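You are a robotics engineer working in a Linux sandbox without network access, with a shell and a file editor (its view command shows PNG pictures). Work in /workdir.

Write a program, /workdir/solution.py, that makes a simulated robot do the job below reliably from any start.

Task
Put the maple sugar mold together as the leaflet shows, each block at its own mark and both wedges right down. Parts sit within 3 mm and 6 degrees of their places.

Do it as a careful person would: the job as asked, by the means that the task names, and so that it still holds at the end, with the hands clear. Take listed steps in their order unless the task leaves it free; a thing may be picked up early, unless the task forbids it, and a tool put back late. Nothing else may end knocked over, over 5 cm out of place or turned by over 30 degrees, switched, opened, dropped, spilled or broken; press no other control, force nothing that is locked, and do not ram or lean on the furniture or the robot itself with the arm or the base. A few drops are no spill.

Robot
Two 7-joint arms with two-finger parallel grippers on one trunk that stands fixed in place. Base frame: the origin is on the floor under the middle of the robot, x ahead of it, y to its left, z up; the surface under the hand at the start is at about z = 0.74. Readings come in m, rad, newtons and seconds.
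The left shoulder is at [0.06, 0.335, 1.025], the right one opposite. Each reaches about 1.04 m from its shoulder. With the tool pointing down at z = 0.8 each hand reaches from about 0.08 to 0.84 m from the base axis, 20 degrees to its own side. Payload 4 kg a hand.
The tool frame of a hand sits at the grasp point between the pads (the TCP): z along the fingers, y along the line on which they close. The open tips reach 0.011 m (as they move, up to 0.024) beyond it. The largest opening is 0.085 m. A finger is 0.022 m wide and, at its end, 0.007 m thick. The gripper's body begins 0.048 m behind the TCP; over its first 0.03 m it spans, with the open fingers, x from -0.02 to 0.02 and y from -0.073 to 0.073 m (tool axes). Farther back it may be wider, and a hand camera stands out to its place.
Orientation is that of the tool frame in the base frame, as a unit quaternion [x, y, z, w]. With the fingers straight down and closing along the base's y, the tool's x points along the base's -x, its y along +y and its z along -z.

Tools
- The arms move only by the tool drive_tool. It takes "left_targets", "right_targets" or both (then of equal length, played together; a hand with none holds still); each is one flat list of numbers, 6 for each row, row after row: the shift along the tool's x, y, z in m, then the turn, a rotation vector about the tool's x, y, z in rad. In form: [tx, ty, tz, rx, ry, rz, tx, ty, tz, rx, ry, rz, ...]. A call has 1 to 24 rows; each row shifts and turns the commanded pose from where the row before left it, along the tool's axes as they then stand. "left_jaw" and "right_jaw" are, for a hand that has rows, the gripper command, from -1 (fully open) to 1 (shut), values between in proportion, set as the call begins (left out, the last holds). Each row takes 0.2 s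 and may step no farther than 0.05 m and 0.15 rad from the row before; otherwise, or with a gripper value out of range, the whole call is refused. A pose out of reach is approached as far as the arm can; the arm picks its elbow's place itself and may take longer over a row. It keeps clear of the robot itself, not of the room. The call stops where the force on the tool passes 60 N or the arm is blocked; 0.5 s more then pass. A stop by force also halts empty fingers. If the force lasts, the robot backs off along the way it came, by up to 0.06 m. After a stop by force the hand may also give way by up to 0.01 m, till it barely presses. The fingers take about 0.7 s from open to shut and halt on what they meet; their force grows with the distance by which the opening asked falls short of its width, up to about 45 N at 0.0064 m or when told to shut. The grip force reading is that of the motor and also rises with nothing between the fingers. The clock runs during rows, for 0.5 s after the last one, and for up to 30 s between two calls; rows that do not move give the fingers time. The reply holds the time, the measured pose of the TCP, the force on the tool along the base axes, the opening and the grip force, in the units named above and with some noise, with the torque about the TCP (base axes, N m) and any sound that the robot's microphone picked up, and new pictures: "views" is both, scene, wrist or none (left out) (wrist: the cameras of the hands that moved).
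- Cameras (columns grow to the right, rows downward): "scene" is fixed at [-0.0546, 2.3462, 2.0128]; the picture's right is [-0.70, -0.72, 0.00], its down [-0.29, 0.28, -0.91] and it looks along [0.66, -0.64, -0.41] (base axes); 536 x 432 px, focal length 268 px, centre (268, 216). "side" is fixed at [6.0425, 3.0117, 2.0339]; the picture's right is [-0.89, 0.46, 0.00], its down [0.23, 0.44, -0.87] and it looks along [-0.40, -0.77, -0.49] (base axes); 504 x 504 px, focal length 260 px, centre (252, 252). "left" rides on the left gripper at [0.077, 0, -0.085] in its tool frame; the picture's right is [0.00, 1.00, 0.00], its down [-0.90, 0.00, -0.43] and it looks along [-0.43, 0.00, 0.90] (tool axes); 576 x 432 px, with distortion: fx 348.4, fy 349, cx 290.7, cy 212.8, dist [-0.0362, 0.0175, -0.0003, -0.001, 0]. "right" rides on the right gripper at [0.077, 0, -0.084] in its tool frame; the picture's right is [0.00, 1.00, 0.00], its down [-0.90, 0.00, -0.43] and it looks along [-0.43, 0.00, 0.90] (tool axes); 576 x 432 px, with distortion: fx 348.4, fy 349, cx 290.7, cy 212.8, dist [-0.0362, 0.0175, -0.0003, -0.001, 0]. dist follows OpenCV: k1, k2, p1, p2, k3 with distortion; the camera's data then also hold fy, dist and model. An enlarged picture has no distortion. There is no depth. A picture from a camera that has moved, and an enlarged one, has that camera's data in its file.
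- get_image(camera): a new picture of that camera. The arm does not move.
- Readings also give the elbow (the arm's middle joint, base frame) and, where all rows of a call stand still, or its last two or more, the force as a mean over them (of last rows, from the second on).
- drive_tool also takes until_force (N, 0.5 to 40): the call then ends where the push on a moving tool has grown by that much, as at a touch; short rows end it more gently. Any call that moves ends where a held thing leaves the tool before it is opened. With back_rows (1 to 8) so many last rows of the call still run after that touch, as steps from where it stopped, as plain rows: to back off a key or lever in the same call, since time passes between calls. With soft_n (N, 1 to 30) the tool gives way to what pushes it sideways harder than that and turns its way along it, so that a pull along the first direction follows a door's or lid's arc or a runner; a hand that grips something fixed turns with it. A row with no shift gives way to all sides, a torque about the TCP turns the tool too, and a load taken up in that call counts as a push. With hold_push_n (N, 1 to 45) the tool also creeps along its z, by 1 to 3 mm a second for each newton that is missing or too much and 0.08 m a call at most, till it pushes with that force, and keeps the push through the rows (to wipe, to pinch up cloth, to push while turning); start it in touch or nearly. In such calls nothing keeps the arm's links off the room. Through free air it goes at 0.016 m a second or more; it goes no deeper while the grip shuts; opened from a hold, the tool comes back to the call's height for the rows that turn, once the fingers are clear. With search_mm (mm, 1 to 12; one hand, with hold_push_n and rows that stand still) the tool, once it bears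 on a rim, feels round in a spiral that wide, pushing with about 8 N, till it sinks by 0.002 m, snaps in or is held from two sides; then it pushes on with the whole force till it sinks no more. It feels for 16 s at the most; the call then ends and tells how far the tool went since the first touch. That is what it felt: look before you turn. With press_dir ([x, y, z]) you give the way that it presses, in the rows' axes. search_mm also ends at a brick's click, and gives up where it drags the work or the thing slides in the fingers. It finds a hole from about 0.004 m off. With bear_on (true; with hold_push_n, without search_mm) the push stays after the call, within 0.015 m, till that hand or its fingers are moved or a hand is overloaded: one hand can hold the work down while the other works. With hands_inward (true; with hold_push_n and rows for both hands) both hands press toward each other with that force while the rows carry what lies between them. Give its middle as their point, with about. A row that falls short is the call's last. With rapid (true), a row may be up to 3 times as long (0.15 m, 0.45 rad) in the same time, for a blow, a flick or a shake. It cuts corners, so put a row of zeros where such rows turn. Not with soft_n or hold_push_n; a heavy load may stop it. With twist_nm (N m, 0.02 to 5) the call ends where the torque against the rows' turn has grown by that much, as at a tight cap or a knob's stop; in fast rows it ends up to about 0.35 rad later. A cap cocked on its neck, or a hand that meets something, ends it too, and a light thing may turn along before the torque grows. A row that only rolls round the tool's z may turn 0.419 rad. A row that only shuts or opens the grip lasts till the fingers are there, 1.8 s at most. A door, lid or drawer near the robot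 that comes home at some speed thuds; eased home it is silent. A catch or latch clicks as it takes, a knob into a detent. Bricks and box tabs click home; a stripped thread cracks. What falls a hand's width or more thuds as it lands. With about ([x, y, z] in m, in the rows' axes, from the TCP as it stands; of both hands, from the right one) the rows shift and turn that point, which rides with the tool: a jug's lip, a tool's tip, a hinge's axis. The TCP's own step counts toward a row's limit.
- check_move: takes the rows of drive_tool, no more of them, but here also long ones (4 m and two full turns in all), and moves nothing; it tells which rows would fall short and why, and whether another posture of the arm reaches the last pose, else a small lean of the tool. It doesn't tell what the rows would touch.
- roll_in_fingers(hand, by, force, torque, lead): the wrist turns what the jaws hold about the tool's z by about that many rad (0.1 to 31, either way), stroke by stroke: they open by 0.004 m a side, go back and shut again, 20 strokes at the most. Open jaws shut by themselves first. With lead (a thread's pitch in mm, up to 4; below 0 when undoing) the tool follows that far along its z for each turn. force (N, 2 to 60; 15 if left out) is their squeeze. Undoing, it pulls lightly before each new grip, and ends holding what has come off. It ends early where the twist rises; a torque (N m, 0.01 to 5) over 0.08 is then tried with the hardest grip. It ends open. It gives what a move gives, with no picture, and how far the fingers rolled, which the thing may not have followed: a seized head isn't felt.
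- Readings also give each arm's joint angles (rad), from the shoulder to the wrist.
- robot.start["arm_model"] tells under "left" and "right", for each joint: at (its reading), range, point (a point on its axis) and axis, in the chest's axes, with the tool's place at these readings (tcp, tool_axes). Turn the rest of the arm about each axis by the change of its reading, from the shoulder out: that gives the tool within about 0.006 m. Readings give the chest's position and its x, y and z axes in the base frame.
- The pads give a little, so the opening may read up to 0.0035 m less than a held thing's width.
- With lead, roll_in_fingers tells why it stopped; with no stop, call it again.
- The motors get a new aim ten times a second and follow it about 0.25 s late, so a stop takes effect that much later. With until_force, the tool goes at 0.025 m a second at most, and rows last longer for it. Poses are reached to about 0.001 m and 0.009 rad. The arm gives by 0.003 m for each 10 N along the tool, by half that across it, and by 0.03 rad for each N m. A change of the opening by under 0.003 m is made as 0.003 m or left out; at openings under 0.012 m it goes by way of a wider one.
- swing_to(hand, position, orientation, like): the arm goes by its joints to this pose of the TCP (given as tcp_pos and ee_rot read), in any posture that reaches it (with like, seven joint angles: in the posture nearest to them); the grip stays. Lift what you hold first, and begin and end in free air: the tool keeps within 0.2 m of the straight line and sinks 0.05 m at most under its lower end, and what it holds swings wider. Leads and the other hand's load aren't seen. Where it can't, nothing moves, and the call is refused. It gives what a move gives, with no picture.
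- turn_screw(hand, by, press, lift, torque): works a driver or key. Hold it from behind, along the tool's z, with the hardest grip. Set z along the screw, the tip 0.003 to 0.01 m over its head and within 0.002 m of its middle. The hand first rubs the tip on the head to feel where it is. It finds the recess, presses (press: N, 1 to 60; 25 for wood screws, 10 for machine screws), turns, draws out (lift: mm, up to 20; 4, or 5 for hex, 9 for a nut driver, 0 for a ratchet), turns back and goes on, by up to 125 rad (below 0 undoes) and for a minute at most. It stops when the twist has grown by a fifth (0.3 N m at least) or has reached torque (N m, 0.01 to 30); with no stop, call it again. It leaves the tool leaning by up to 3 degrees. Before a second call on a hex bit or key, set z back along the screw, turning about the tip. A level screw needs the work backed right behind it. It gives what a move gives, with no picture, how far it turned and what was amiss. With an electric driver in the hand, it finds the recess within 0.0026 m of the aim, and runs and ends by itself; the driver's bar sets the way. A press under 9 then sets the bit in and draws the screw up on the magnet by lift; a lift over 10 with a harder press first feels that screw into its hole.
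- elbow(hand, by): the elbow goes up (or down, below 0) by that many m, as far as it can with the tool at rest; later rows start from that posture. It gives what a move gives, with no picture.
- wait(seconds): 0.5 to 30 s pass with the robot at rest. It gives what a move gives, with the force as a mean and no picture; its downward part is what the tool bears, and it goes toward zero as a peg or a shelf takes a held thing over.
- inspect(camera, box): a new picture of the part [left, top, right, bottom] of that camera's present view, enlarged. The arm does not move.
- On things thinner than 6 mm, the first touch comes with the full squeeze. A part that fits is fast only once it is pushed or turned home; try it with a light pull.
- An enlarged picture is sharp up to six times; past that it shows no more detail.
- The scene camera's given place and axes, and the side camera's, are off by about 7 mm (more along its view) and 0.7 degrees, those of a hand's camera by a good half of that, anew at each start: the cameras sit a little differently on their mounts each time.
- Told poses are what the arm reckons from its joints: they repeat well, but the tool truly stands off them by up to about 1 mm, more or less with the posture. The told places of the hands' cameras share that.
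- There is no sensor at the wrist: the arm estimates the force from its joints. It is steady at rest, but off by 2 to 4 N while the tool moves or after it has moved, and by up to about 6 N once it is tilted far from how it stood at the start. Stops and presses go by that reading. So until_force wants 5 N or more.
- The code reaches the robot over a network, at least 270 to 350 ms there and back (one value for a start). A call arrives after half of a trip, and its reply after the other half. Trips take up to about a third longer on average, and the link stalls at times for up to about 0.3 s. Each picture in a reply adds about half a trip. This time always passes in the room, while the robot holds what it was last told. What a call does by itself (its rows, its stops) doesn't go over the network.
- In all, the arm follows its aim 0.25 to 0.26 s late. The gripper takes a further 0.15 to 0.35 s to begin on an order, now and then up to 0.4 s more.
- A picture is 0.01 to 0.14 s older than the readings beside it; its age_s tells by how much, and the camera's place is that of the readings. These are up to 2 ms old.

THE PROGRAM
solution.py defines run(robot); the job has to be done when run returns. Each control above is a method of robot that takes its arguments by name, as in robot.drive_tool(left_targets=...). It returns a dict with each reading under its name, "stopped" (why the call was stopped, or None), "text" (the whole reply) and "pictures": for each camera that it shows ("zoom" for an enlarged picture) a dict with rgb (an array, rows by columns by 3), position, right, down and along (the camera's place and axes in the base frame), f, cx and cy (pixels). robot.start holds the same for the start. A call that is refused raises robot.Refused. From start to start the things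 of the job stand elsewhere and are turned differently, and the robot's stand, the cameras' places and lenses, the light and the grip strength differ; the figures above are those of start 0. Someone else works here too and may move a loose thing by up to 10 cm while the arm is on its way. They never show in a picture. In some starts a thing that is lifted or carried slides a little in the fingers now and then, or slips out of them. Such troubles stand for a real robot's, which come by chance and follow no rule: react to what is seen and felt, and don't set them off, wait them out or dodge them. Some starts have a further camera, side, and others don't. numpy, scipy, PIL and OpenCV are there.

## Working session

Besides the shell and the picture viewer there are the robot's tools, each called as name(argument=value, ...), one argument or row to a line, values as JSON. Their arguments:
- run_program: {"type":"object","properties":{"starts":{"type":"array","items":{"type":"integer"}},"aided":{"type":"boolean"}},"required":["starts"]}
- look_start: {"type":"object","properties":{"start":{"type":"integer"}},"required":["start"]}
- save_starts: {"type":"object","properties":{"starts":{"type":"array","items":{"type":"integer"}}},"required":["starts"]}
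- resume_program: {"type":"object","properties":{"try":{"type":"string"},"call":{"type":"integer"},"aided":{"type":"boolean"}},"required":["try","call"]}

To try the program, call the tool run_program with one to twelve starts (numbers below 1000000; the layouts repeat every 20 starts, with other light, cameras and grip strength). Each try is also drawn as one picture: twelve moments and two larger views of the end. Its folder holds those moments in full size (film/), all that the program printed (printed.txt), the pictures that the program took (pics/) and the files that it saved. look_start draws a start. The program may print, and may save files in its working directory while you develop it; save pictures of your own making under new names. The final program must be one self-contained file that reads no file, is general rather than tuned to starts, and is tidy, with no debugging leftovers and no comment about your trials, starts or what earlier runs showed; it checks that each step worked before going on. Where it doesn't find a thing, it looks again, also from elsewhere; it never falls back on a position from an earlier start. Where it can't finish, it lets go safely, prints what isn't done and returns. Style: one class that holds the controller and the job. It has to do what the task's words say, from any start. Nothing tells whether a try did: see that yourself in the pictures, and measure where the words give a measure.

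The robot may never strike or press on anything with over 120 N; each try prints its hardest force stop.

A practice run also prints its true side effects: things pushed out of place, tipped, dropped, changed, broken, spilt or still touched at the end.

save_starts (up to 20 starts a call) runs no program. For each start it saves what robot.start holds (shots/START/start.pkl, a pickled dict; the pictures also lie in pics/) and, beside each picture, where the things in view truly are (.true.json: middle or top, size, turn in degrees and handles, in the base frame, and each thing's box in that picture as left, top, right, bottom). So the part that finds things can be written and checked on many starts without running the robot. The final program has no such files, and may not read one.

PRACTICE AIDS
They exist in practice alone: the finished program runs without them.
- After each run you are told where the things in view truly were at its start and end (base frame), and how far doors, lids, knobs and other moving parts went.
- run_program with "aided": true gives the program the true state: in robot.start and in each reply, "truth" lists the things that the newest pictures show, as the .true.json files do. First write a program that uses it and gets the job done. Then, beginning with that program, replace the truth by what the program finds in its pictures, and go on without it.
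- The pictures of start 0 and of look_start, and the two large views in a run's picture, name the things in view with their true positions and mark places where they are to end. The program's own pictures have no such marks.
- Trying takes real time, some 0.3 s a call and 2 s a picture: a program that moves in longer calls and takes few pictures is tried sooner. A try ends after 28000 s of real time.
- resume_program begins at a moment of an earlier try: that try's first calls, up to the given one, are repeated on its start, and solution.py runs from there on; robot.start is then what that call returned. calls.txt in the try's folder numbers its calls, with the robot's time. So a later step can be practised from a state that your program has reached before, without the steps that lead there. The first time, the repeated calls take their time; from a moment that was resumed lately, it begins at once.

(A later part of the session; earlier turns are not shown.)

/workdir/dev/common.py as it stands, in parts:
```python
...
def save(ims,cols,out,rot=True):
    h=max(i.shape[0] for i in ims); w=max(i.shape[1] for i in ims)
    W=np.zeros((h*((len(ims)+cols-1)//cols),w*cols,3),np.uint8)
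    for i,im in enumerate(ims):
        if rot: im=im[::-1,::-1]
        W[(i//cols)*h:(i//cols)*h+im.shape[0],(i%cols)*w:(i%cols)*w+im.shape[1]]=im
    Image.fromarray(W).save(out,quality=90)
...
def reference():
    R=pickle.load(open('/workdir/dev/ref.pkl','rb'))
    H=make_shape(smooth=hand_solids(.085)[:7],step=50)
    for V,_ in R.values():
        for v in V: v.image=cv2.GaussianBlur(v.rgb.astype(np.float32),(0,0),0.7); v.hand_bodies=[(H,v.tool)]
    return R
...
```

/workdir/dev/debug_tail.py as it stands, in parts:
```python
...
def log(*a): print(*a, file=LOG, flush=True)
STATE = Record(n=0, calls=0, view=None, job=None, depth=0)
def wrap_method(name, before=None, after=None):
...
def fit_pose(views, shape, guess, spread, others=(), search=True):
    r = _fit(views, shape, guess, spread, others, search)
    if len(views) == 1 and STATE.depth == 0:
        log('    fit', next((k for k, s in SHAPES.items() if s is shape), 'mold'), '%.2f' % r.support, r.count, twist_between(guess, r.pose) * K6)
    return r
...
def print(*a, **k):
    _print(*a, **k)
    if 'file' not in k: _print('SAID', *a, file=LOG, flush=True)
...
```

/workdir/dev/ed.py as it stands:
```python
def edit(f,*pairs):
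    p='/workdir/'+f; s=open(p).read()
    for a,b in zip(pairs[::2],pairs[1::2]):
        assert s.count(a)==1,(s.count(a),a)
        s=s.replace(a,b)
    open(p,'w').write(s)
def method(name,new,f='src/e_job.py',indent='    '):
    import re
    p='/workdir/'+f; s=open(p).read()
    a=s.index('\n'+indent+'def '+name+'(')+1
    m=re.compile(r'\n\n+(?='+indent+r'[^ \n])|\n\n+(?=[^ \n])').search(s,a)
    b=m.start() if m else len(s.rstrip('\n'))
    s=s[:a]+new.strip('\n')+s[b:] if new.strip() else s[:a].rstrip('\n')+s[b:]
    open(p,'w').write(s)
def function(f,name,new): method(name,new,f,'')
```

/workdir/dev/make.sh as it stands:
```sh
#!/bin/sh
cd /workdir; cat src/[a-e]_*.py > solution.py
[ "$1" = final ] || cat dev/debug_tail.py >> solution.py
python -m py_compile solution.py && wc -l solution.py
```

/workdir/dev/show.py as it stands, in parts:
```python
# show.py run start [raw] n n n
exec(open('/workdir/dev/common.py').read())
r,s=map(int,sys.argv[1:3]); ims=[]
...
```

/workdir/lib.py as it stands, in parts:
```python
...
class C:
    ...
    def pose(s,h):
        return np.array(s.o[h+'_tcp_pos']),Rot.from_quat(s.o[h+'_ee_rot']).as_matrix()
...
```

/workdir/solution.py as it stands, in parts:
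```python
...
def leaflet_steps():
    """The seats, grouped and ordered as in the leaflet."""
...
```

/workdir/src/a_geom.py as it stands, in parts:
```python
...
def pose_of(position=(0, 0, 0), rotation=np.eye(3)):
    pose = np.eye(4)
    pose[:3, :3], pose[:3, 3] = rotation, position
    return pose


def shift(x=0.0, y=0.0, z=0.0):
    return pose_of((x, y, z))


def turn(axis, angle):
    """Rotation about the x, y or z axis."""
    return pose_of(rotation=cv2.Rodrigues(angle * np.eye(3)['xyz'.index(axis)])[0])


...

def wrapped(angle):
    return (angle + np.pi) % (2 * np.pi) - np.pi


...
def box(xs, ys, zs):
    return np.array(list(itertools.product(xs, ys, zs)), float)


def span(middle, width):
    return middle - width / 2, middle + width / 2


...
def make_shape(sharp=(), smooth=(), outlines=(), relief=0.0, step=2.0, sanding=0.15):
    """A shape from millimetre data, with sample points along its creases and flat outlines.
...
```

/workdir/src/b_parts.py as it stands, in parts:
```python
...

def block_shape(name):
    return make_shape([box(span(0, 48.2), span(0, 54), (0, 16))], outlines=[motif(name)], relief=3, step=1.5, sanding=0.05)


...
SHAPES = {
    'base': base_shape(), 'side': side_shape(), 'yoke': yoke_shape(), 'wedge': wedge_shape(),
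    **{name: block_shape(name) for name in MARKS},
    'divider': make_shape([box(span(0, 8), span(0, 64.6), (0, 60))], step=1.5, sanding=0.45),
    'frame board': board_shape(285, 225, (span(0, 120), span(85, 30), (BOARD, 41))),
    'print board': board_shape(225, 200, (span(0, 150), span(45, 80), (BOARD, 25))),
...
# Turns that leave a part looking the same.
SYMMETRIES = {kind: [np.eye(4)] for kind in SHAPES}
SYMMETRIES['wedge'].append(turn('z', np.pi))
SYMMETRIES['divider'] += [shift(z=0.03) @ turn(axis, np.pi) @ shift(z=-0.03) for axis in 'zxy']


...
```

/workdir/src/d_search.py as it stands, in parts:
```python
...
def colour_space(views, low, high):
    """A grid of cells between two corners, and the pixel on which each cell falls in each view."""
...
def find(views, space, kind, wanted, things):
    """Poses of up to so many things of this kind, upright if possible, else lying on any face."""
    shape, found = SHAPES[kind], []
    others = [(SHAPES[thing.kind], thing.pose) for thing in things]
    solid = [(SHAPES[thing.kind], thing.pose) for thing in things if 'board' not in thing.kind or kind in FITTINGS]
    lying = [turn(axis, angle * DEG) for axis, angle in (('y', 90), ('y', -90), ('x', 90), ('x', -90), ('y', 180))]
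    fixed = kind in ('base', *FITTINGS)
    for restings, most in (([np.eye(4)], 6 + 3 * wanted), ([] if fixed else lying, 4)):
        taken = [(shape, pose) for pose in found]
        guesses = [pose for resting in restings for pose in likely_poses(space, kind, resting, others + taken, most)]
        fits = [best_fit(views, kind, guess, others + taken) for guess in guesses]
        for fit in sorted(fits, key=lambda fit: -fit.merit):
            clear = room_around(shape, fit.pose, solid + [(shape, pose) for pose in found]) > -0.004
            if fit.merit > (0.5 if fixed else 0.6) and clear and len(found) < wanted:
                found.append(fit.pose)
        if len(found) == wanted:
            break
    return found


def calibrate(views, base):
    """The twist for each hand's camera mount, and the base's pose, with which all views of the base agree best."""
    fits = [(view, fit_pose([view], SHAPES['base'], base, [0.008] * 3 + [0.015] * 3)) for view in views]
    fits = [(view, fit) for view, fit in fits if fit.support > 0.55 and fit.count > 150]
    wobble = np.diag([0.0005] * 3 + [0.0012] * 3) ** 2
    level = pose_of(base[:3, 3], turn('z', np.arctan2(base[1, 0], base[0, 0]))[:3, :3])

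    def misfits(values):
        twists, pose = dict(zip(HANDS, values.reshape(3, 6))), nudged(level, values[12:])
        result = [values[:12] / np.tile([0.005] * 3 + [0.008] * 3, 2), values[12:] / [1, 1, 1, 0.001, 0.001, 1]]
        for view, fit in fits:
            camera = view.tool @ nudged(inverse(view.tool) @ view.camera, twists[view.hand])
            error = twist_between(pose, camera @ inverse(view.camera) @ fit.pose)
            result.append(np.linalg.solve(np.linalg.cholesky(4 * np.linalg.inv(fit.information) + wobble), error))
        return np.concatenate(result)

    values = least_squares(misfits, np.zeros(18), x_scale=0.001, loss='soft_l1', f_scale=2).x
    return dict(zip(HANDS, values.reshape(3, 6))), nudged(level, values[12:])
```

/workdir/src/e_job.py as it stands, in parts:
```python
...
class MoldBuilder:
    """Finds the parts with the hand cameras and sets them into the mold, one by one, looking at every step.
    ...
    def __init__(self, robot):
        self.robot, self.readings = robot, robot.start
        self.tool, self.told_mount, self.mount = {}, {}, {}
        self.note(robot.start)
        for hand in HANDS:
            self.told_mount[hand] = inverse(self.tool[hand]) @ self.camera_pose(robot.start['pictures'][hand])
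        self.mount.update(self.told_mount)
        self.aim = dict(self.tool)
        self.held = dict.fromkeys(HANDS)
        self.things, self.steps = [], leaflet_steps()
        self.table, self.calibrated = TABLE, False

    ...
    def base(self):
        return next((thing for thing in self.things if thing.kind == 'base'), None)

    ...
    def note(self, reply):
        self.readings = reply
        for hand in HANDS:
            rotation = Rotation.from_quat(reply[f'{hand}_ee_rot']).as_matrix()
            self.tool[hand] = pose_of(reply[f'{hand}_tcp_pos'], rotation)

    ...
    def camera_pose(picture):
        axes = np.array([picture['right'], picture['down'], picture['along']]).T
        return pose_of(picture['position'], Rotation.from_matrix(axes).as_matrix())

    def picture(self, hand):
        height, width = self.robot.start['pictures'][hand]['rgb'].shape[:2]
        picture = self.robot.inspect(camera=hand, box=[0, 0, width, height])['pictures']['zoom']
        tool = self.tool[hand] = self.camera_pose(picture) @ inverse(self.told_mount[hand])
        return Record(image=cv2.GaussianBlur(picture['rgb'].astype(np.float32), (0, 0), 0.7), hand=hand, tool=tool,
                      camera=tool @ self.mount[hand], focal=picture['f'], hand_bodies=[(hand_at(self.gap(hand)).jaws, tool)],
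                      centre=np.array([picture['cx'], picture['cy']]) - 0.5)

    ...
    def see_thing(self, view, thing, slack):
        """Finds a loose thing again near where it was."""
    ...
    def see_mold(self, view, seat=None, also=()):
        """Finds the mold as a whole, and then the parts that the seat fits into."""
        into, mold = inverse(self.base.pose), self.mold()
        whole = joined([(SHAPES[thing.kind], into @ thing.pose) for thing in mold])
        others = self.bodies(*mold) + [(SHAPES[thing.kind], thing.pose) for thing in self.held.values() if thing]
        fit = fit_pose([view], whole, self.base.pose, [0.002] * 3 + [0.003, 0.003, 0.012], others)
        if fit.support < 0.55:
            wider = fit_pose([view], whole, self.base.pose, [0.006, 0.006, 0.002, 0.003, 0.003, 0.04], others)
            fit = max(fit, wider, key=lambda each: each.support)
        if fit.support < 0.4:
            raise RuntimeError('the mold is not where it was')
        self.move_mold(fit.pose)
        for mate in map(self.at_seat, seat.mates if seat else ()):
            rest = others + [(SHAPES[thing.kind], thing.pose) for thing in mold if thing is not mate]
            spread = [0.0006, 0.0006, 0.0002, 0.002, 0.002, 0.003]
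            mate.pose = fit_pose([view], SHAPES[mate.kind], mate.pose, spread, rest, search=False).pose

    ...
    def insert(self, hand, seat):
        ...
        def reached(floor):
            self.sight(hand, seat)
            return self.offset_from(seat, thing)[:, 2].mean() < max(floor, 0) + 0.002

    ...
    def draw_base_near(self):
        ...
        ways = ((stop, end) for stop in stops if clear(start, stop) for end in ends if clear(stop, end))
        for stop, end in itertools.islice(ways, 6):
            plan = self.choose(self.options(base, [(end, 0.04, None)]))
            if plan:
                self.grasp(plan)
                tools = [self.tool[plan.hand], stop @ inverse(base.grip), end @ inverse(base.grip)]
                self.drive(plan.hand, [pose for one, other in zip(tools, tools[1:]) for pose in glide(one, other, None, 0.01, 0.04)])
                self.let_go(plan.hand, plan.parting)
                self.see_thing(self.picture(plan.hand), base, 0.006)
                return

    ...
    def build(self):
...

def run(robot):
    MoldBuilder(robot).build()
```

View /workdir/pics/t.jpg

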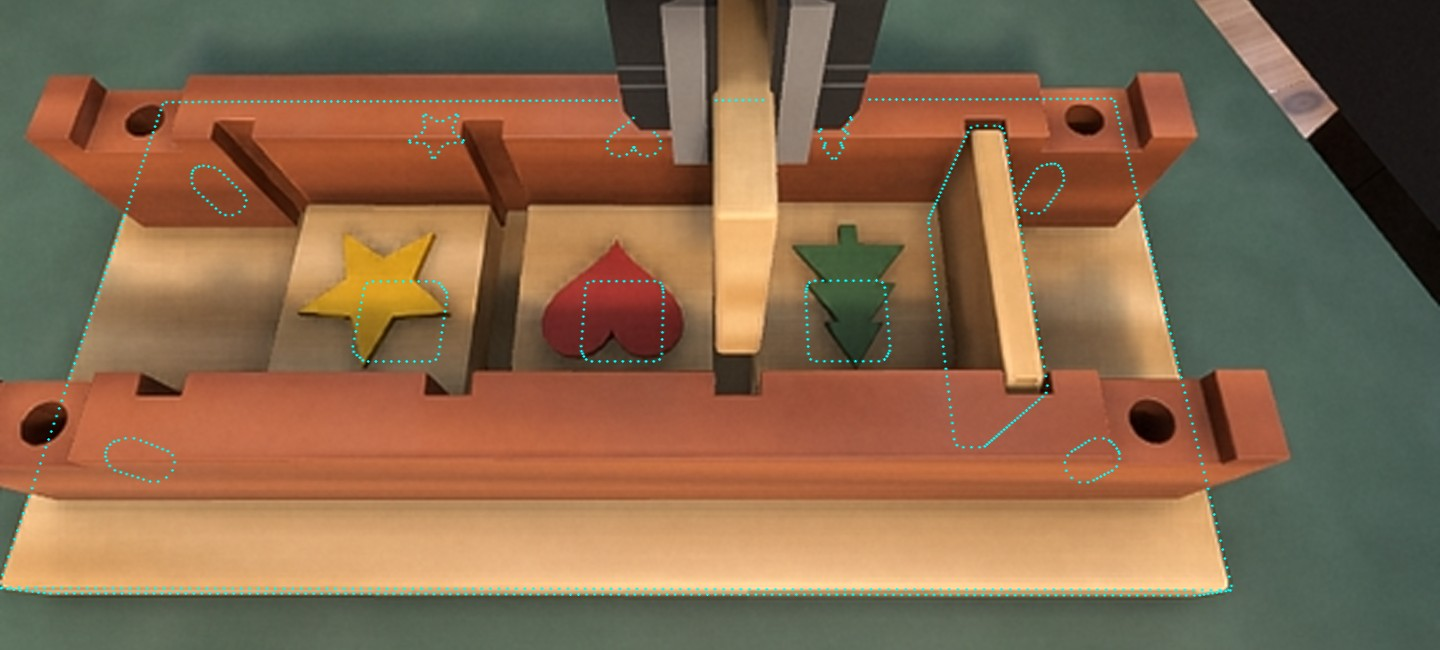

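```bash
cd /workdir && cat > dev/t.py <<'E'
exec(open('/workdir/dev/ed.py').read())
edit('src/b_parts.py',"""    'divider': make_shape([box(span(0, 8), span(0, 64.6), (0, 60))], step=1.5, sanding=0.45),
""","""    'divider': divider_shape(),
""","def block_shape(name):","""def divider_shape():
    return make_shape([np.vstack([box(span(0, 8), span(0, 64.6), (4, 60)), box(span(0, 8), span(0, 58.6), [0])])], step=1.5)


def block_shape(name):""",
"""SYMMETRIES = {kind: [np.eye(4)] for kind in SHAPES}
SYMMETRIES['wedge'].append(turn('z', np.pi))
SYMMETRIES['divider'] += [shift(z=0.03) @ turn(axis, np.pi) @ shift(z=-0.03) for axis in 'zxy']
""","""SYMMETRIES = {kind: [np.eye(4)] + [turn('z', np.pi)] * (kind in ('wedge', 'divider')) for kind in SHAPES}
""")
edit('src/a_geom.py',"def wrapped(angle):","""def levelled(pose):
    return pose_of(pose[:3, 3]) @ turn('z', np.arctan2(pose[1, 0], pose[0, 0]))


def wrapped(angle):""")
edit('src/d_search.py',"    level = pose_of(base[:3, 3], turn('z', np.arctan2(base[1, 0], base[0, 0]))[:3, :3])\n","    level = levelled(base)\n",
"for pose in found]) > -0.004","for pose in found]) > -0.0025")
edit('src/e_job.py',"""        picture = self.robot.inspect(camera=hand, box=[0, 0, width, height])['pictures']['zoom']
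        tool = self.tool[hand] = self.camera_pose(picture) @ inverse(self.told_mount[hand])
""","""        self.note(self.robot.wait(seconds=0.5))
        picture = self.robot.inspect(camera=hand, box=[0, 0, width, height])['pictures']['zoom']
        tool = self.tool[hand]
        tool[:3, :3] = self.camera_pose(picture)[:3, :3] @ self.told_mount[hand][:3, :3].T
""","fit = fit_pose([view], whole, self.base.pose, [0.002] * 3 + [0.003, 0.003, 0.012], others)","fit = fit_pose([view], whole, levelled(self.base.pose), [0.002] * 3 + [0.003, 0.003, 0.012], others)",
"self.see_thing(self.picture(plan.hand), base, 0.006)","self.see_mold(self.picture(plan.hand))")
E
python dev/t.py && dev/make.sh
```

```text
1363 solution.py
```

run_program(
  starts=[3,8],
)

```text
start 3: the program ran to its end; ended at 167 s after 85 calls; force stops 0; side effects: sm board1 is still touched; picture: runs/013_start3/film.png
truly, at the start (base frame, m): mold base middle [0.565, -0.118, 0.771], turned -19.0 degrees; tree block middle [0.47, -0.457, 0.749], turned -126.0 degrees; heart block middle [0.572, -0.318, 0.76], turned -166.0 degrees; star block middle [0.557, -0.405, 0.76], turned -90.0 degrees; divider middle [0.66, -0.345, 0.783], turned -90.0 degrees; divider middle [0.66, -0.405, 0.783], turned -90.0 degrees; divider middle [0.66, -0.465, 0.783], turned -90.0 degrees; mold side middle [0.552, 0.207, 0.773], turned -88.0 degrees; yoke middle [0.647, 0.313, 0.768], turned -174.0 degrees; wedge middle [0.725, 0.249, 0.781], turned -88.0 degrees; mold side middle [0.604, 0.209, 0.773], turned 92.0 degrees; yoke middle [0.666, 0.139, 0.773], turned 2.0 degrees; wedge middle [0.728, 0.179, 0.781], turned -88.0 degrees; mold frame board middle [0.642, 0.211, 0.76],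 turned -88.0 degrees; mold print board middle [0.615, -0.405, 0.752], turned -90.0 degrees
truly, at the end (base frame, m): mold base middle [0.462, -0.033, 0.771], turned -19.0 degrees; tree block middle [0.47, -0.457, 0.749], turned -126.0 degrees; heart block middle [0.463, -0.03, 0.767], turned -19.0 degrees; star block middle [0.559, -0.475, 0.76], turned -87.0 degrees; divider middle [0.66, -0.345, 0.783], turned -90.0 degrees; divider middle [0.66, -0.405, 0.783], turned -90.0 degrees; divider middle [0.66, -0.465, 0.783], turned -90.0 degrees; mold side middle [0.552, 0.207, 0.773], turned -88.0 degrees; yoke middle [0.647, 0.313, 0.768], turned -174.0 degrees; wedge middle [0.725, 0.249, 0.781], turned -88.0 degrees; mold side middle [0.604, 0.209, 0.773], turned 92.0 degrees; yoke middle [0.666, 0.139, 0.773], turned 2.0 degrees; wedge middle [0.728, 0.179, 0.781], turned -88.0 degrees; mold print board middle [0.615, -0.405, 0.752], turned -90.0 degrees; battery charger middle [0.51, 0.68, 0.89], turned 90.0 degrees; battery charger power button middle [0.468, 0.728, 0.923], slid to -0.0 (shut 0.0, open 0.003)
truly, parts that move: battery charger power button slides from 0 (shut) to 3 (open) mm: -0 at the start, -0 to -0 on the way, -0 at the end
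CRASH RuntimeError('the jaws did not close on the star as they should')
seated 1 t 166.8 cpu 31

start 8: the program ran to its end; ended at 514 s after 288 calls; force stops 0; side effects: sm divider2 is still touched; picture: runs/013_start8/film.png
truly, at the start (base frame, m): mold base middle [0.573, 0.054, 0.771], turned -174.0 degrees; tree block middle [0.553, -0.329, 0.76], turned -96.0 degrees; heart block middle [0.568, -0.132, 0.758], turned -106.0 degrees; star block middle [0.547, -0.246, 0.76], turned -90.0 degrees; divider middle [0.678, -0.199, 0.783], turned -92.0 degrees; divider middle [0.676, -0.259, 0.783], turned -92.0 degrees; divider middle [0.674, -0.319, 0.783], turned -92.0 degrees; mold side middle [0.533, 0.379, 0.773], turned -91.0 degrees; yoke middle [0.735, 0.474, 0.768], turned 117.0 degrees; wedge middle [0.709, 0.409, 0.781], turned -91.0 degrees; mold side middle [0.585, 0.377, 0.773], turned 89.0 degrees; yoke middle [0.676, 0.224, 0.768], turned -43.0 degrees; wedge middle [0.707, 0.339, 0.781], turned -91.0 degrees; mold frame board middle [0.623, 0.376, 0.76], turned -91.0 degrees; mold print board middle [0.631, -0.258, 0.752], turned -92.0 degrees
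truly, at the end (base frame, m): mold base middle [0.549, 0.043, 0.771], turned -169.0 degrees; tree block middle [0.607, 0.051, 0.767], turned -169.0 degrees; heart block middle [0.55, 0.04, 0.767], turned -169.0 degrees; star block middle [0.492, 0.028, 0.767], turned -169.0 degrees; divider middle [0.679, -0.202, 0.783], turned -92.0 degrees; divider middle [0.578, 0.045, 0.788], turned 11.0 degrees; divider middle [0.521, 0.034, 0.788], turned -168.0 degrees; mold side middle [0.557, 0.003, 0.78], turned 11.0 degrees; yoke middle [0.735, 0.474, 0.768], turned 117.0 degrees; wedge middle [0.709, 0.409, 0.781], turned -91.0 degrees; mold side middle [0.542, 0.076, 0.78], turned -169.0 degrees; yoke middle [0.676, 0.224, 0.768], turned -43.0 degrees; wedge middle [0.707, 0.339, 0.781], turned -91.0 degrees; mold print board middle [0.631, -0.261, 0.752], turned -93.0 degrees; mold frame board middle [0.623, 0.376, 0.76], turned -91.0 degrees; sugar mold leaflet middle [0.903, -0.081, 0.873], turned -97.0 degrees
CRASH RuntimeError('the divider after the heart does not go in')
seated 6 t 513.8 cpu 44
```

```bash
cd /workdir && cat > dev/lg.sh <<'E'
#!/bin/sh
# lg.sh run start [from-pattern] [lines]
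f=$(ls -d /workdir/runs/$(printf %03d $1)_start$2)/log.txt
sed -e 's/stopped in row \([0-9]*\) ([a-z]* hand): the force on the tool changed by as much.*/TOUCH\1/' -e "s/{'hold_push_n.*}/SEARCH/" -e 's/; the commanded pose.*//' -e 's/stopped in row . ([a-z]* hand)://' -e "s/{'until_force': \([0-9]*\)}/uf\1/" -e 's/ gap / g/' -e 's/ q7 -*[0-9.]*//' -e 's/  */ /g' $f | grep -v '^ SEARCH' | cut -c1-200
E
chmod +x dev/lg.sh; dev/lg.sh 13 3 | grep -A14 "CHOOSE star"; dev/lg.sh 13 8 | grep -E "CHOOSE|SEATED|SEARCH|offset|TOUCH" | head -90
```

```text
CHOOSE star right star block cost 0.95 of 720 tip [0. 0. 4.5] w 54 open 68 part 64 lean 0 0.2s
 drive t156 r 12 err [ 0.23 -0.19 0.03 -0.05 0.19 0.05] F [-1.4 -1.4 0.8] g68.4 
 pic 21 right
 fit star 0.94 246 [-0.41 -0.96 -1.7 -0.32 -0.15 -0.15]
 fit star 0.95 246 [-0.42 -0.98 -1.73 -0.35 -0.14 -0.16]
 drive t159 r 4 err [ 0.62 0.24 0.26 -0.27 0.09 0.12] F [-1.8 -2. 2. ] g68.4 
 pic 22 right
 fit star 0.94 246 [ 0.13 -0.19 -0.07 -0.24 0.02 0.08]
 drive t162 r 1 err [ 0.57 0.02 0.53 0.05 -0.01 0.04] F [-1.9 -2.3 2. ] g68.4 
 drive t165 r 8 err [ 0.63 -0.28 -0.27 -0.04 0.07 0.04] F [-3.1 -3.1 1.3] g68.4 uf9 
 drive t167 r 1 err [0.5 0.08 1.48 0.05 0.14 0.11] F [-4.8 -3.3 4. ] g0.0 
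Traceback (most recent call last):
 File "solution.py", line 1360, in run
 job.build()
 ~~~~~~~~~^^
CHOOSE base left None cost 1.08 of 600 tip [-87. 3.5 39.5] w 64 open 78 part 74 lean 0 0.5s
CHOOSE star right star block cost 0.95 of 1612 tip [0. 0. 4.5] w 54 open 76 part 64 lean 0 0.6s
 offset [ 1.37 -3.01 26.74] [ 1.73 -2.69 26.99]
 offset [ 0.27 0.3 10.62] [ 0.45 0.51 10.9 ]
 offset [ 0.41 0.12 -0.7 ] [ 0.61 0.35 -0.34]
SEATED star block [ 0.27 -0.11 -1.2 ] [ 0.77 0.27 -0.88]
CHOOSE tree right tree block cost 1.20 of 1012 tip [0. 0. 6.5] w 54 open 76 part 64 lean 2 0.1s
 offset [ 1.8 0.45 60.52] [ 2.02 0.78 61.68]
 offset [ 1.32 -0.2 48.8 ] [ 1.59 0.2 49.36]
 offset [ 2.33 -0.26 12.07] [ 2.64 0.03 12.28]
 offset [ 2.19 -0.33 -1.08] [ 2.33 -0.18 -0.43]
SEATED tree block [ 0.41 -0.29 -2.3 ] [ 0.69 -0.09 -1.72]
CHOOSE heart left heart block cost 1.49 of 600 tip [0. 0. 4.5] w 54 open 76 part 64 lean 16 0.2s
 offset [-1.16 2.69 23.14] [-1. 2.81 23.3 ]
 offset [ 0.38 0.19 10.88] [ 0.56 0.37 10.98]
 offset [ 0.68 -0.31 -1.14] [ 0.97 -0.08 -0.99]
SEATED heart block [ 0.43 -0.45 -1.61] [ 0.82 -0.17 -1.29]
CHOOSE side left plain-edge side cost 0.51 of 1760 tip [ 0. 0. 21.5] w 18 open 40 part 28 lean 0 0.6s
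 offset [-0.31 -0.78 62.43] [-0.05 2.17 63.13]
 offset [ 0.08 0.75 48.58] [ 0.16 1.21 49.14]
 offset [ 0.54 0.72 19.49] [ 1.04 1.75 22.42]
 offset [ 0.49 -0.55 -2.34] [ 0.86 0.03 -0.27]
SEATED plain-edge side [-0.13 -0.66 -1.39] [0.17 0.08 0.19]
CHOOSE side left marked-edge side cost 0.51 of 300 tip [ 0. 0. 21.5] w 18 open 40 part 28 lean 1 0.0s
 offset [-0.23 -2.53 61.65] [ 0.05 -0.46 62.66]
 offset [ 0. -1.31 48.68] [ 0.14 -0.85 49.36]
 offset [ 0.07 -1.17 20.41] [ 0.4 -1.02 22.32]
 offset [ 0.26 -1.3 -0.34] [ 0.34 -0.88 0.07]
SEATED marked-edge side [ 0.12 -1.14 -0.16] [ 0.22 -0.69 0.32]
CHOOSE divider right divider after the tree cost 0.79 of 7538 tip [ 0. 0. 36.5] w 8 open 30 part 18 lean 0 0.5s
 offset [ 1.95 1.81 61.18] [ 2.59 2.33 61.78]
 offset [ 0.26 0.49 48.06] [ 0.73 0.65 48.26]
 offset [-1.79 0.13 0.9 ] [-0.61 0.67 1.55]
SEATED divider after the tree [-1.79 -0.55 0.73] [-0.9 0.14 1.52]
CHOOSE divider right divider after the heart cost 0.80 of 3484 tip [ 0. 0. 36.5] w 8 open 30 part 18 lean 1 0.0s
 offset [-4.47 -4.52 62.71] [-3.4 -3.77 63.6 ]
 offset [-0.77 -0.36 48.71] [-0.07 0.07 49.21]
 drive t417 r 25 err [ 0.72 -0.1 49.02 -0.16 0.25 -0.26] F [-1.2 0.2 1.4] g8.2 uf8 TOUCH4
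 offset [-1.1 0.08 47.78] [-0.91 0.1 47.78]
 drive t426 r 1 err [ -2.7 -2.5 -45.5 0.82 -0.81 0.32] F [-0.7 0.7 0.8] g8.2 SEARCH it sank and bears again, or is held from two sides
 offset [0.64 1.24 2.68] [0.7 1.78 3.27]
 offset [ 0.98 0.34 49.04] [ 1.41 0.4 49.14]
 offset [0.61 0.12 2.38] [1.14 0.53 2.86]
 drive t459 r 1 err [-0.9 -3.3 -0.4 -0.1 -0.67 -0.57] F [ 6.5 -2.1 8.4] g8.2 SEARCH 
 offset [0.49 1.09 2.79] [2.09 1.53 3.09]
 offset [-2.06 0.34 48.32] [-1.12 0.79 48.76]
 drive t474 r 25 err [-0.79 0.27 4.82 -0.14 0.05 0.15] F [ 0.7 -0.4 2.1] g8.2 uf8 TOUCH24
 offset [ 0.44 -0.4 3.01] [ 1.16 -0.07 3.41]
 drive t493 r 1 err [-3.1 3.2 -0.7 0.28 0.53 1.05] F [-6. -3.6 8.4] g8.2 SEARCH 
 offset [-0.32 0.11 2.78] [1.4 0.38 3.06]
 offset [ 0.36 -0.62 49.01] [ 0.9 0.03 49.71]
 drive t503 r 25 err [ 0.27 0.16 49.28 0.44 -0.41 -0.17] F [ 0.3 0.4 -0.2] g8.2 uf8 TOUCH4
 offset [-0.46 -0.3 48.17] [-0.23 -0.06 48.45]
 drive t512 r 1 err [ -2.4 -1.6 -45.2 -0.13 -0.33 0.26] F [-0.3 0.6 0.2] g8.2 SEARCH it sank and bears again, or is held from two sides
 offset [0.56 0.35 2.71] [0.71 0.65 3.02]
```

```bash
cd /workdir && cat > dev/t.py <<'E'
exec(open('/workdir/dev/ed.py').read())
edit('src/e_job.py',"< max(floor, 0) + 0.002","< max(floor, 0) + 0.0017 + 0.08 * seat.gates[-1, 0] * (seat.kind != 'wedge')")
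edit('dev/debug_tail.py',"""def run(robot):
    job = MoldBuilder(robot)
    try:
        job.build()
""","""class Counting:
    def __init__(self, robot): self.robot = robot; self.start = robot.start; self.Refused = robot.Refused
    def __getattr__(self, name):
        def call(**k):
            STATE.calls += 1
            return getattr(self.robot, name)(**k)
        return call
def checkpoint(self, *a):
    log('CHECKPOINT', STATE.calls)
    pickle.dump(({k: v for k, v in vars(self).items() if k not in ('robot', 'readings')}, STATE.calls, STATE.n), open('state%d.pkl' % STATE.calls, 'wb'))
wrap_method('fill', before=checkpoint)
def run(robot):
    robot = Counting(robot)
    if RESUME:
        job = MoldBuilder.__new__(MoldBuilder); job.robot = robot
        state, STATE.calls, STATE.n = pickle.load(open(RESUME, 'rb')); vars(job).update(state); job.steps = leaflet_steps()
        job.note(robot.wait(seconds=0.5)); job.survey = job.draw_base_near = lambda: None
    else:
        job = MoldBuilder(robot)
    try:
        job.build()
""")
edit('src/e_job.py',"""        height, width = self.robot.start['pictures'][hand]['rgb'].shape[:2]
""","""        height, width = self.picture_size
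""","""        self.mount.update(self.told_mount)
""","""        self.mount.update(self.told_mount)
        self.picture_size = robot.start['pictures']['left']['rgb'].shape[:2]
""")
E
python dev/t.py; cat > dev/make.sh <<'E'
#!/bin/sh
# make.sh [final | run start call]
cd /workdir; cat src/[a-e]_*.py > solution.py
if [ "$1" != final ]; then
  cat dev/debug_tail.py >> solution.py
  if [ -n "$3" ]; then echo "RESUME = '/workdir/runs/$(printf %03d $1)_start$2/state$3.pkl'" >> solution.py; else echo "RESUME = None" >> solution.py; fi
fi
python -m py_compile solution.py && wc -l solution.py
E
dev/make.sh
```

```text
1382 solution.py
```

run_program(
  starts=[8,9],
)

```text
start 8: the program ran to its end; ended at 229 s after 126 calls; force stops 0; side effects: none; picture: runs/014_start8/film.png
truly, at the start (base frame, m): mold base middle [0.573, 0.054, 0.771], turned -174.0 degrees; tree block middle [0.553, -0.329, 0.76], turned -96.0 degrees; heart block middle [0.568, -0.132, 0.758], turned -106.0 degrees; star block middle [0.547, -0.246, 0.76], turned -90.0 degrees; divider middle [0.678, -0.199, 0.783], turned -92.0 degrees; divider middle [0.676, -0.259, 0.783], turned -92.0 degrees; divider middle [0.674, -0.319, 0.783], turned -92.0 degrees; mold side middle [0.533, 0.379, 0.773], turned -91.0 degrees; yoke middle [0.735, 0.474, 0.768], turned 117.0 degrees; wedge middle [0.709, 0.409, 0.781], turned -91.0 degrees; mold side middle [0.585, 0.377, 0.773], turned 89.0 degrees; yoke middle [0.676, 0.224, 0.768], turned -43.0 degrees; wedge middle [0.707, 0.339, 0.781], turned -91.0 degrees; mold frame board middle [0.623, 0.376, 0.76], turned -91.0 degrees; mold print board middle [0.631, -0.258, 0.752], turned -92.0 degrees
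truly, at the end (base frame, m): mold base middle [0.553, 0.041, 0.771], turned -169.0 degrees; tree block middle [0.61, 0.05, 0.767], turned -169.0 degrees; heart block middle [0.554, -0.116, 0.749], turned -87.0 degrees; star block middle [0.497, 0.027, 0.767], turned -169.0 degrees; divider middle [0.678, -0.199, 0.783], turned -92.0 degrees; divider middle [0.676, -0.259, 0.783], turned -92.0 degrees; divider middle [0.674, -0.319, 0.783], turned -92.0 degrees; mold side middle [0.533, 0.379, 0.773], turned -91.0 degrees; yoke middle [0.735, 0.474, 0.768], turned 117.0 degrees; wedge middle [0.709, 0.409, 0.781], turned -91.0 degrees; mold side middle [0.585, 0.377, 0.773], turned 89.0 degrees; yoke middle [0.676, 0.224, 0.768], turned -43.0 degrees; wedge middle [0.707, 0.339, 0.781], turned -91.0 degrees; mold print board middle [0.631, -0.258, 0.752], turned -92.0 degrees; sugar mold leaflet middle [0.903, -0.081, 0.873], turned -97.0 degrees
CRASH RuntimeError('the heart slipped out of the left hand')
seated 2 t 228.9 cpu 35

start 9: the program ran to its end; ended at 508 s after 303 calls; force stops 0; side effects: none; picture: runs/014_start9/film.png
truly, at the start (base frame, m): mold base middle [0.669, -0.018, 0.771], turned 163.0 degrees; tree block middle [0.525, -0.383, 0.749], turned 110.0 degrees; heart block middle [0.553, -0.202, 0.757], turned 96.0 degrees; star block middle [0.574, -0.273, 0.76], turned -114.0 degrees; divider middle [0.714, -0.237, 0.783], turned -85.0 degrees; divider middle [0.718, -0.296, 0.783], turned -85.0 degrees; divider middle [0.723, -0.356, 0.783], turned -85.0 degrees; mold side middle [0.58, 0.309, 0.773], turned -92.0 degrees; yoke middle [0.743, 0.432, 0.768], turned 150.0 degrees; wedge middle [0.757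, 0.337, 0.781], turned -92.0 degrees; mold side middle [0.632, 0.307, 0.773], turned 88.0 degrees; yoke middle [0.75, 0.151, 0.768], turned -124.0 degrees; wedge middle [0.754, 0.267, 0.781], turned -92.0 degrees; mold frame board middle [0.67, 0.305, 0.76], turned -92.0 degrees; mold print board middle [0.674, -0.3, 0.752], turned -85.0 degrees
truly, at the end (base frame, m): mold base middle [0.518, 0.027, 0.771], turned 168.0 degrees; tree block middle [0.574, 0.011, 0.767], turned 168.0 degrees; heart block middle [0.517, 0.024, 0.767], turned 168.0 degrees; star block middle [0.46, 0.036, 0.767], turned 168.0 degrees; divider middle [0.488, 0.031, 0.788], turned -12.0 degrees; divider middle [0.545, 0.018, 0.788], turned -13.0 degrees; divider middle [0.432, 0.042, 0.788], turned -12.0 degrees; mold side middle [0.525, 0.06, 0.78], turned 168.0 degrees; yoke middle [0.752, 0.429, 0.762], turned 19.0 degrees; wedge middle [0.757, 0.337, 0.781], turned -92.0 degrees; mold side middle [0.509, -0.013, 0.78], turned -12.0 degrees; yoke middle [0.75, 0.151, 0.768], turned -124.0 degrees; wedge middle [0.754, 0.267, 0.781], turned -92.0 degrees; mold frame board middle [0.67, 0.305, 0.76], turned -92.0 degrees; lamp battery middle [0.73, 0.72, 0.881], turned -86.0 degrees; mold print board middle [0.673, -0.3, 0.752], turned -85.0 degrees
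CRASH RuntimeError('the yoke slipped out of the left hand')
seated 8 t 508.2 cpu 44
```

```bash
cd /workdir && dev/lg.sh 14 8 | grep -A24 "CHOOSE heart" | grep -v -E "^ (File|job|self|r =|~|\^)"; dev/lg.sh 14 9 | grep -A16 "CHOOSE yoke"; dev/lg.sh 14 9 | grep -E "CHECKP|SEATED|SEARCH|TOUCH"
```

```text
CHOOSE heart left heart block cost 1.41 of 600 tip [0. 0. 4.5] w 54 open 76 part 64 lean 15 0.2s
 drive t211 l 28 err [ 0.93 -0.13 -0.37 -0.02 -0. 0.31] F [-0.3 0.9 -1.6] g77.2 
 pic 30 left
 fit heart 0.95 268 [-0.75 -0.07 -2.01 -1.11 0.48 -0.42]
 fit heart 0.95 268 [-0.77 -0.07 -2.01 -1.1 0.54 -0.47]
 drive t215 l 4 err [ 2.01 0.3 -0.64 0.14 -0.26 0.2 ] F [-0.4 0.7 0. ] g77.2 
 drive t216 l 1 err [ 1.61 0.4 0.06 0.13 -0.28 0.11] F [-0.5 1.3 -0.2] g77.2 
 pic 31 left
 fit heart 0.97 268 [-0.17 -0.29 -0.05 -0.71 0.39 -0.14]
 drive t219 l 1 err [ 0.6 -0.3 0.7 -0.12 0.04 0.23] F [-1.2 -0.4 -0.8] g77.2 
 drive t221 l 8 err [ 0.76 0.02 -0.36 -0.12 0.04 0.23] F [-1. -2.8 -0.7] g77.2 uf9 
 drive t224 l 1 err [ 0.51 0.12 -0.09 -0.11 -0. -0.07] F [-1.1 -1.8 0.1] g53.4 
 drive t225 l 2 err [ 0.4 0.1 0.7 0.09 0.04 -0.17] F [-2.5 0.7 -0.3] g53.4 
 pic 32 left
 fit heart 0.92 251 [-1.03 -0.72 0.97 -0.56 0.23 -0.21]
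Traceback (most recent call last):
CHOOSE yoke left tree-end yoke cost 1.78 of 1200 tip [ 0. 30. 36.5] w 22 open 44 part 32 lean 6 1.3s
 drive t492 l 12 err [ 1.14 -0.68 -0.44 -0.07 0.07 -0.07] F [2.5 1.4 0.4] g44.1 
 pic 74 left
 fit yoke 0.95 301 [ 1.06 0.69 -1.14 -0.19 -0.35 -0.1 ]
 fit yoke 0.95 301 [ 1.09 0.7 -1.17 -0.18 -0.38 -0.1 ]
 drive t496 l 4 err [-0.02 -0.51 -0.65 0.27 0.4 0.02] F [1.5 0.8 2. ] g44.1 
 pic 75 left
 fit yoke 0.93 301 [-0.22 0.02 0.1 0.14 -0.12 0.05]
 drive t499 l 1 err [-0.19 -0.57 -0.47 0.11 0.1 -0.07] F [0.9 0.2 0.7] g44.1 
 drive t501 l 8 err [ 0.01 0.25 0.03 0.11 0.1 -0.07] F [ 0.1 -0.2 0.4] g44.1 uf9 
 drive t503 l 1 err [ 0.11 -0.2 0.12 0.04 -0.07 -0.04] F [ 0.2 -0.4 0.6] g22.0 
 drive t505 l 2 err [ 0.7 -0.6 0.2 0. 0. 0. ] F [ 2.6 0.4 -0.5] g22.0 
 pic 76 left
 fit yoke 0.91 241 [-0.43 0.14 0.42 0.29 0.33 -0.15]
Traceback (most recent call last):
 File "solution.py", line 1378, in run
 job.build()
CHECKPOINT 48
 drive t142 r 6 err [-0.19 0.57 5.24 0.14 0. 0.06] F [0.2 0.3 0. ] g53.6 uf8 TOUCH6
 drive t162 r 1 err [-4.2 1.2 -7.1 -0.06 -0.57 0.7 ] F [2.6 0.3 9. ] g53.6 SEARCH 
SEATED star block [ 0.62 -0.41 -1.26] [ 1.39 0.23 -0.89]
CHECKPOINT 78
SEATED tree block [-0.98 -0.29 -0.84] [-0.6 0.03 -0.76]
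CHECKPOINT 110
SEATED heart block [ 0.21 -0.51 -1.01] [ 0.6 -0.23 -0.66]
CHECKPOINT 139
SEATED marked-edge side [-0.22 -1.22 0.32] [-0.14 -0.51 0.67]
CHECKPOINT 170
SEATED plain-edge side [-0.82 -0.56 0.89] [-0.66 1.27 1.36]
CHECKPOINT 201
SEATED divider after the tree [-0.27 -0.49 0.35] [ 0.27 -0.39 0.45]
CHECKPOINT 230
SEATED divider after the heart [ 0.24 -1.36 0.28] [ 0.64 -1.03 0.64]
CHECKPOINT 259
SEATED divider after the star [-0.3 -0.37 0.48] [ 0.02 -0.12 0.77]
CHECKPOINT 288
```

```bash
cd /workdir && grep -h "^stock" runs/01*/log.txt; cat > dev/t.py <<'E'
exec(open('/workdir/dev/common.py').read())
R=reference(); ims=[]
for s in (0,2,4,6,7,10,14,16,17):
    V=R[s][0]
    sp=colour_space(V,(0.1,-0.8,0.74),(1.1,0.8,0.741))
    tot=np.zeros(np.prod(sp.size)); cnt=tot.copy()
    for sh,seen,flat in sp.sights: tot[seen]+=sh['table'].ravel()[flat]; cnt[seen]+=1
    g=(tot/np.maximum(cnt,1)).reshape(sp.size)[...,0]; c=cnt.reshape(sp.size)[...,0]
    im=np.dstack([g*0+60*(c>0),g*255,g*0]).astype(np.uint8)[::-1,::-1].copy()
    for x in (0.3,0.5,0.7,0.9): cv2.line(im,(0,int((1.1-x)/.004)),(8,int((1.1-x)/.004)),(255,255,255))
    cv2.putText(im,str(s),(15,20),0,.7,(255,255,255),2); ims.append(cv2.resize(im,None,fx=1.4,fy=1.4))
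    xs=np.flatnonzero((g>0.6).sum(1)>40); ys=np.flatnonzero((g>0.6).sum(0)>20); print(s,0.1+.004*xs[[0,-1]],-0.8+.004*ys[[0,-1]])
save(ims,3,'pics/t.jpg',rot=False)
E
python dev/t.py
```

```text
stock 29s missing {} table 0.7397
stock 28s missing {} table 0.7373
stock 27s missing {} table 0.7386
stock 29s missing {} table 0.7392
stock 29s missing {} table 0.7396
stock 29s missing {} table 0.7407
0 [0.28 1.  ] [-0.63  0.6 ]
2 [0.26 1.03] [-0.73  0.5 ]
4 [0.3  1.07] [-0.53  0.7 ]
6 [0.26 1.03] [-0.63  0.6 ]
7 [0.26 1.02] [-0.63  0.6 ]
10 [0.3  1.07] [-0.73  0.5 ]
14 [0.3  1.02] [-0.63  0.6 ]
16 [0.26 1.02] [-0.63  0.6 ]
17 [0.26 1.02] [-0.68  0.55]
```

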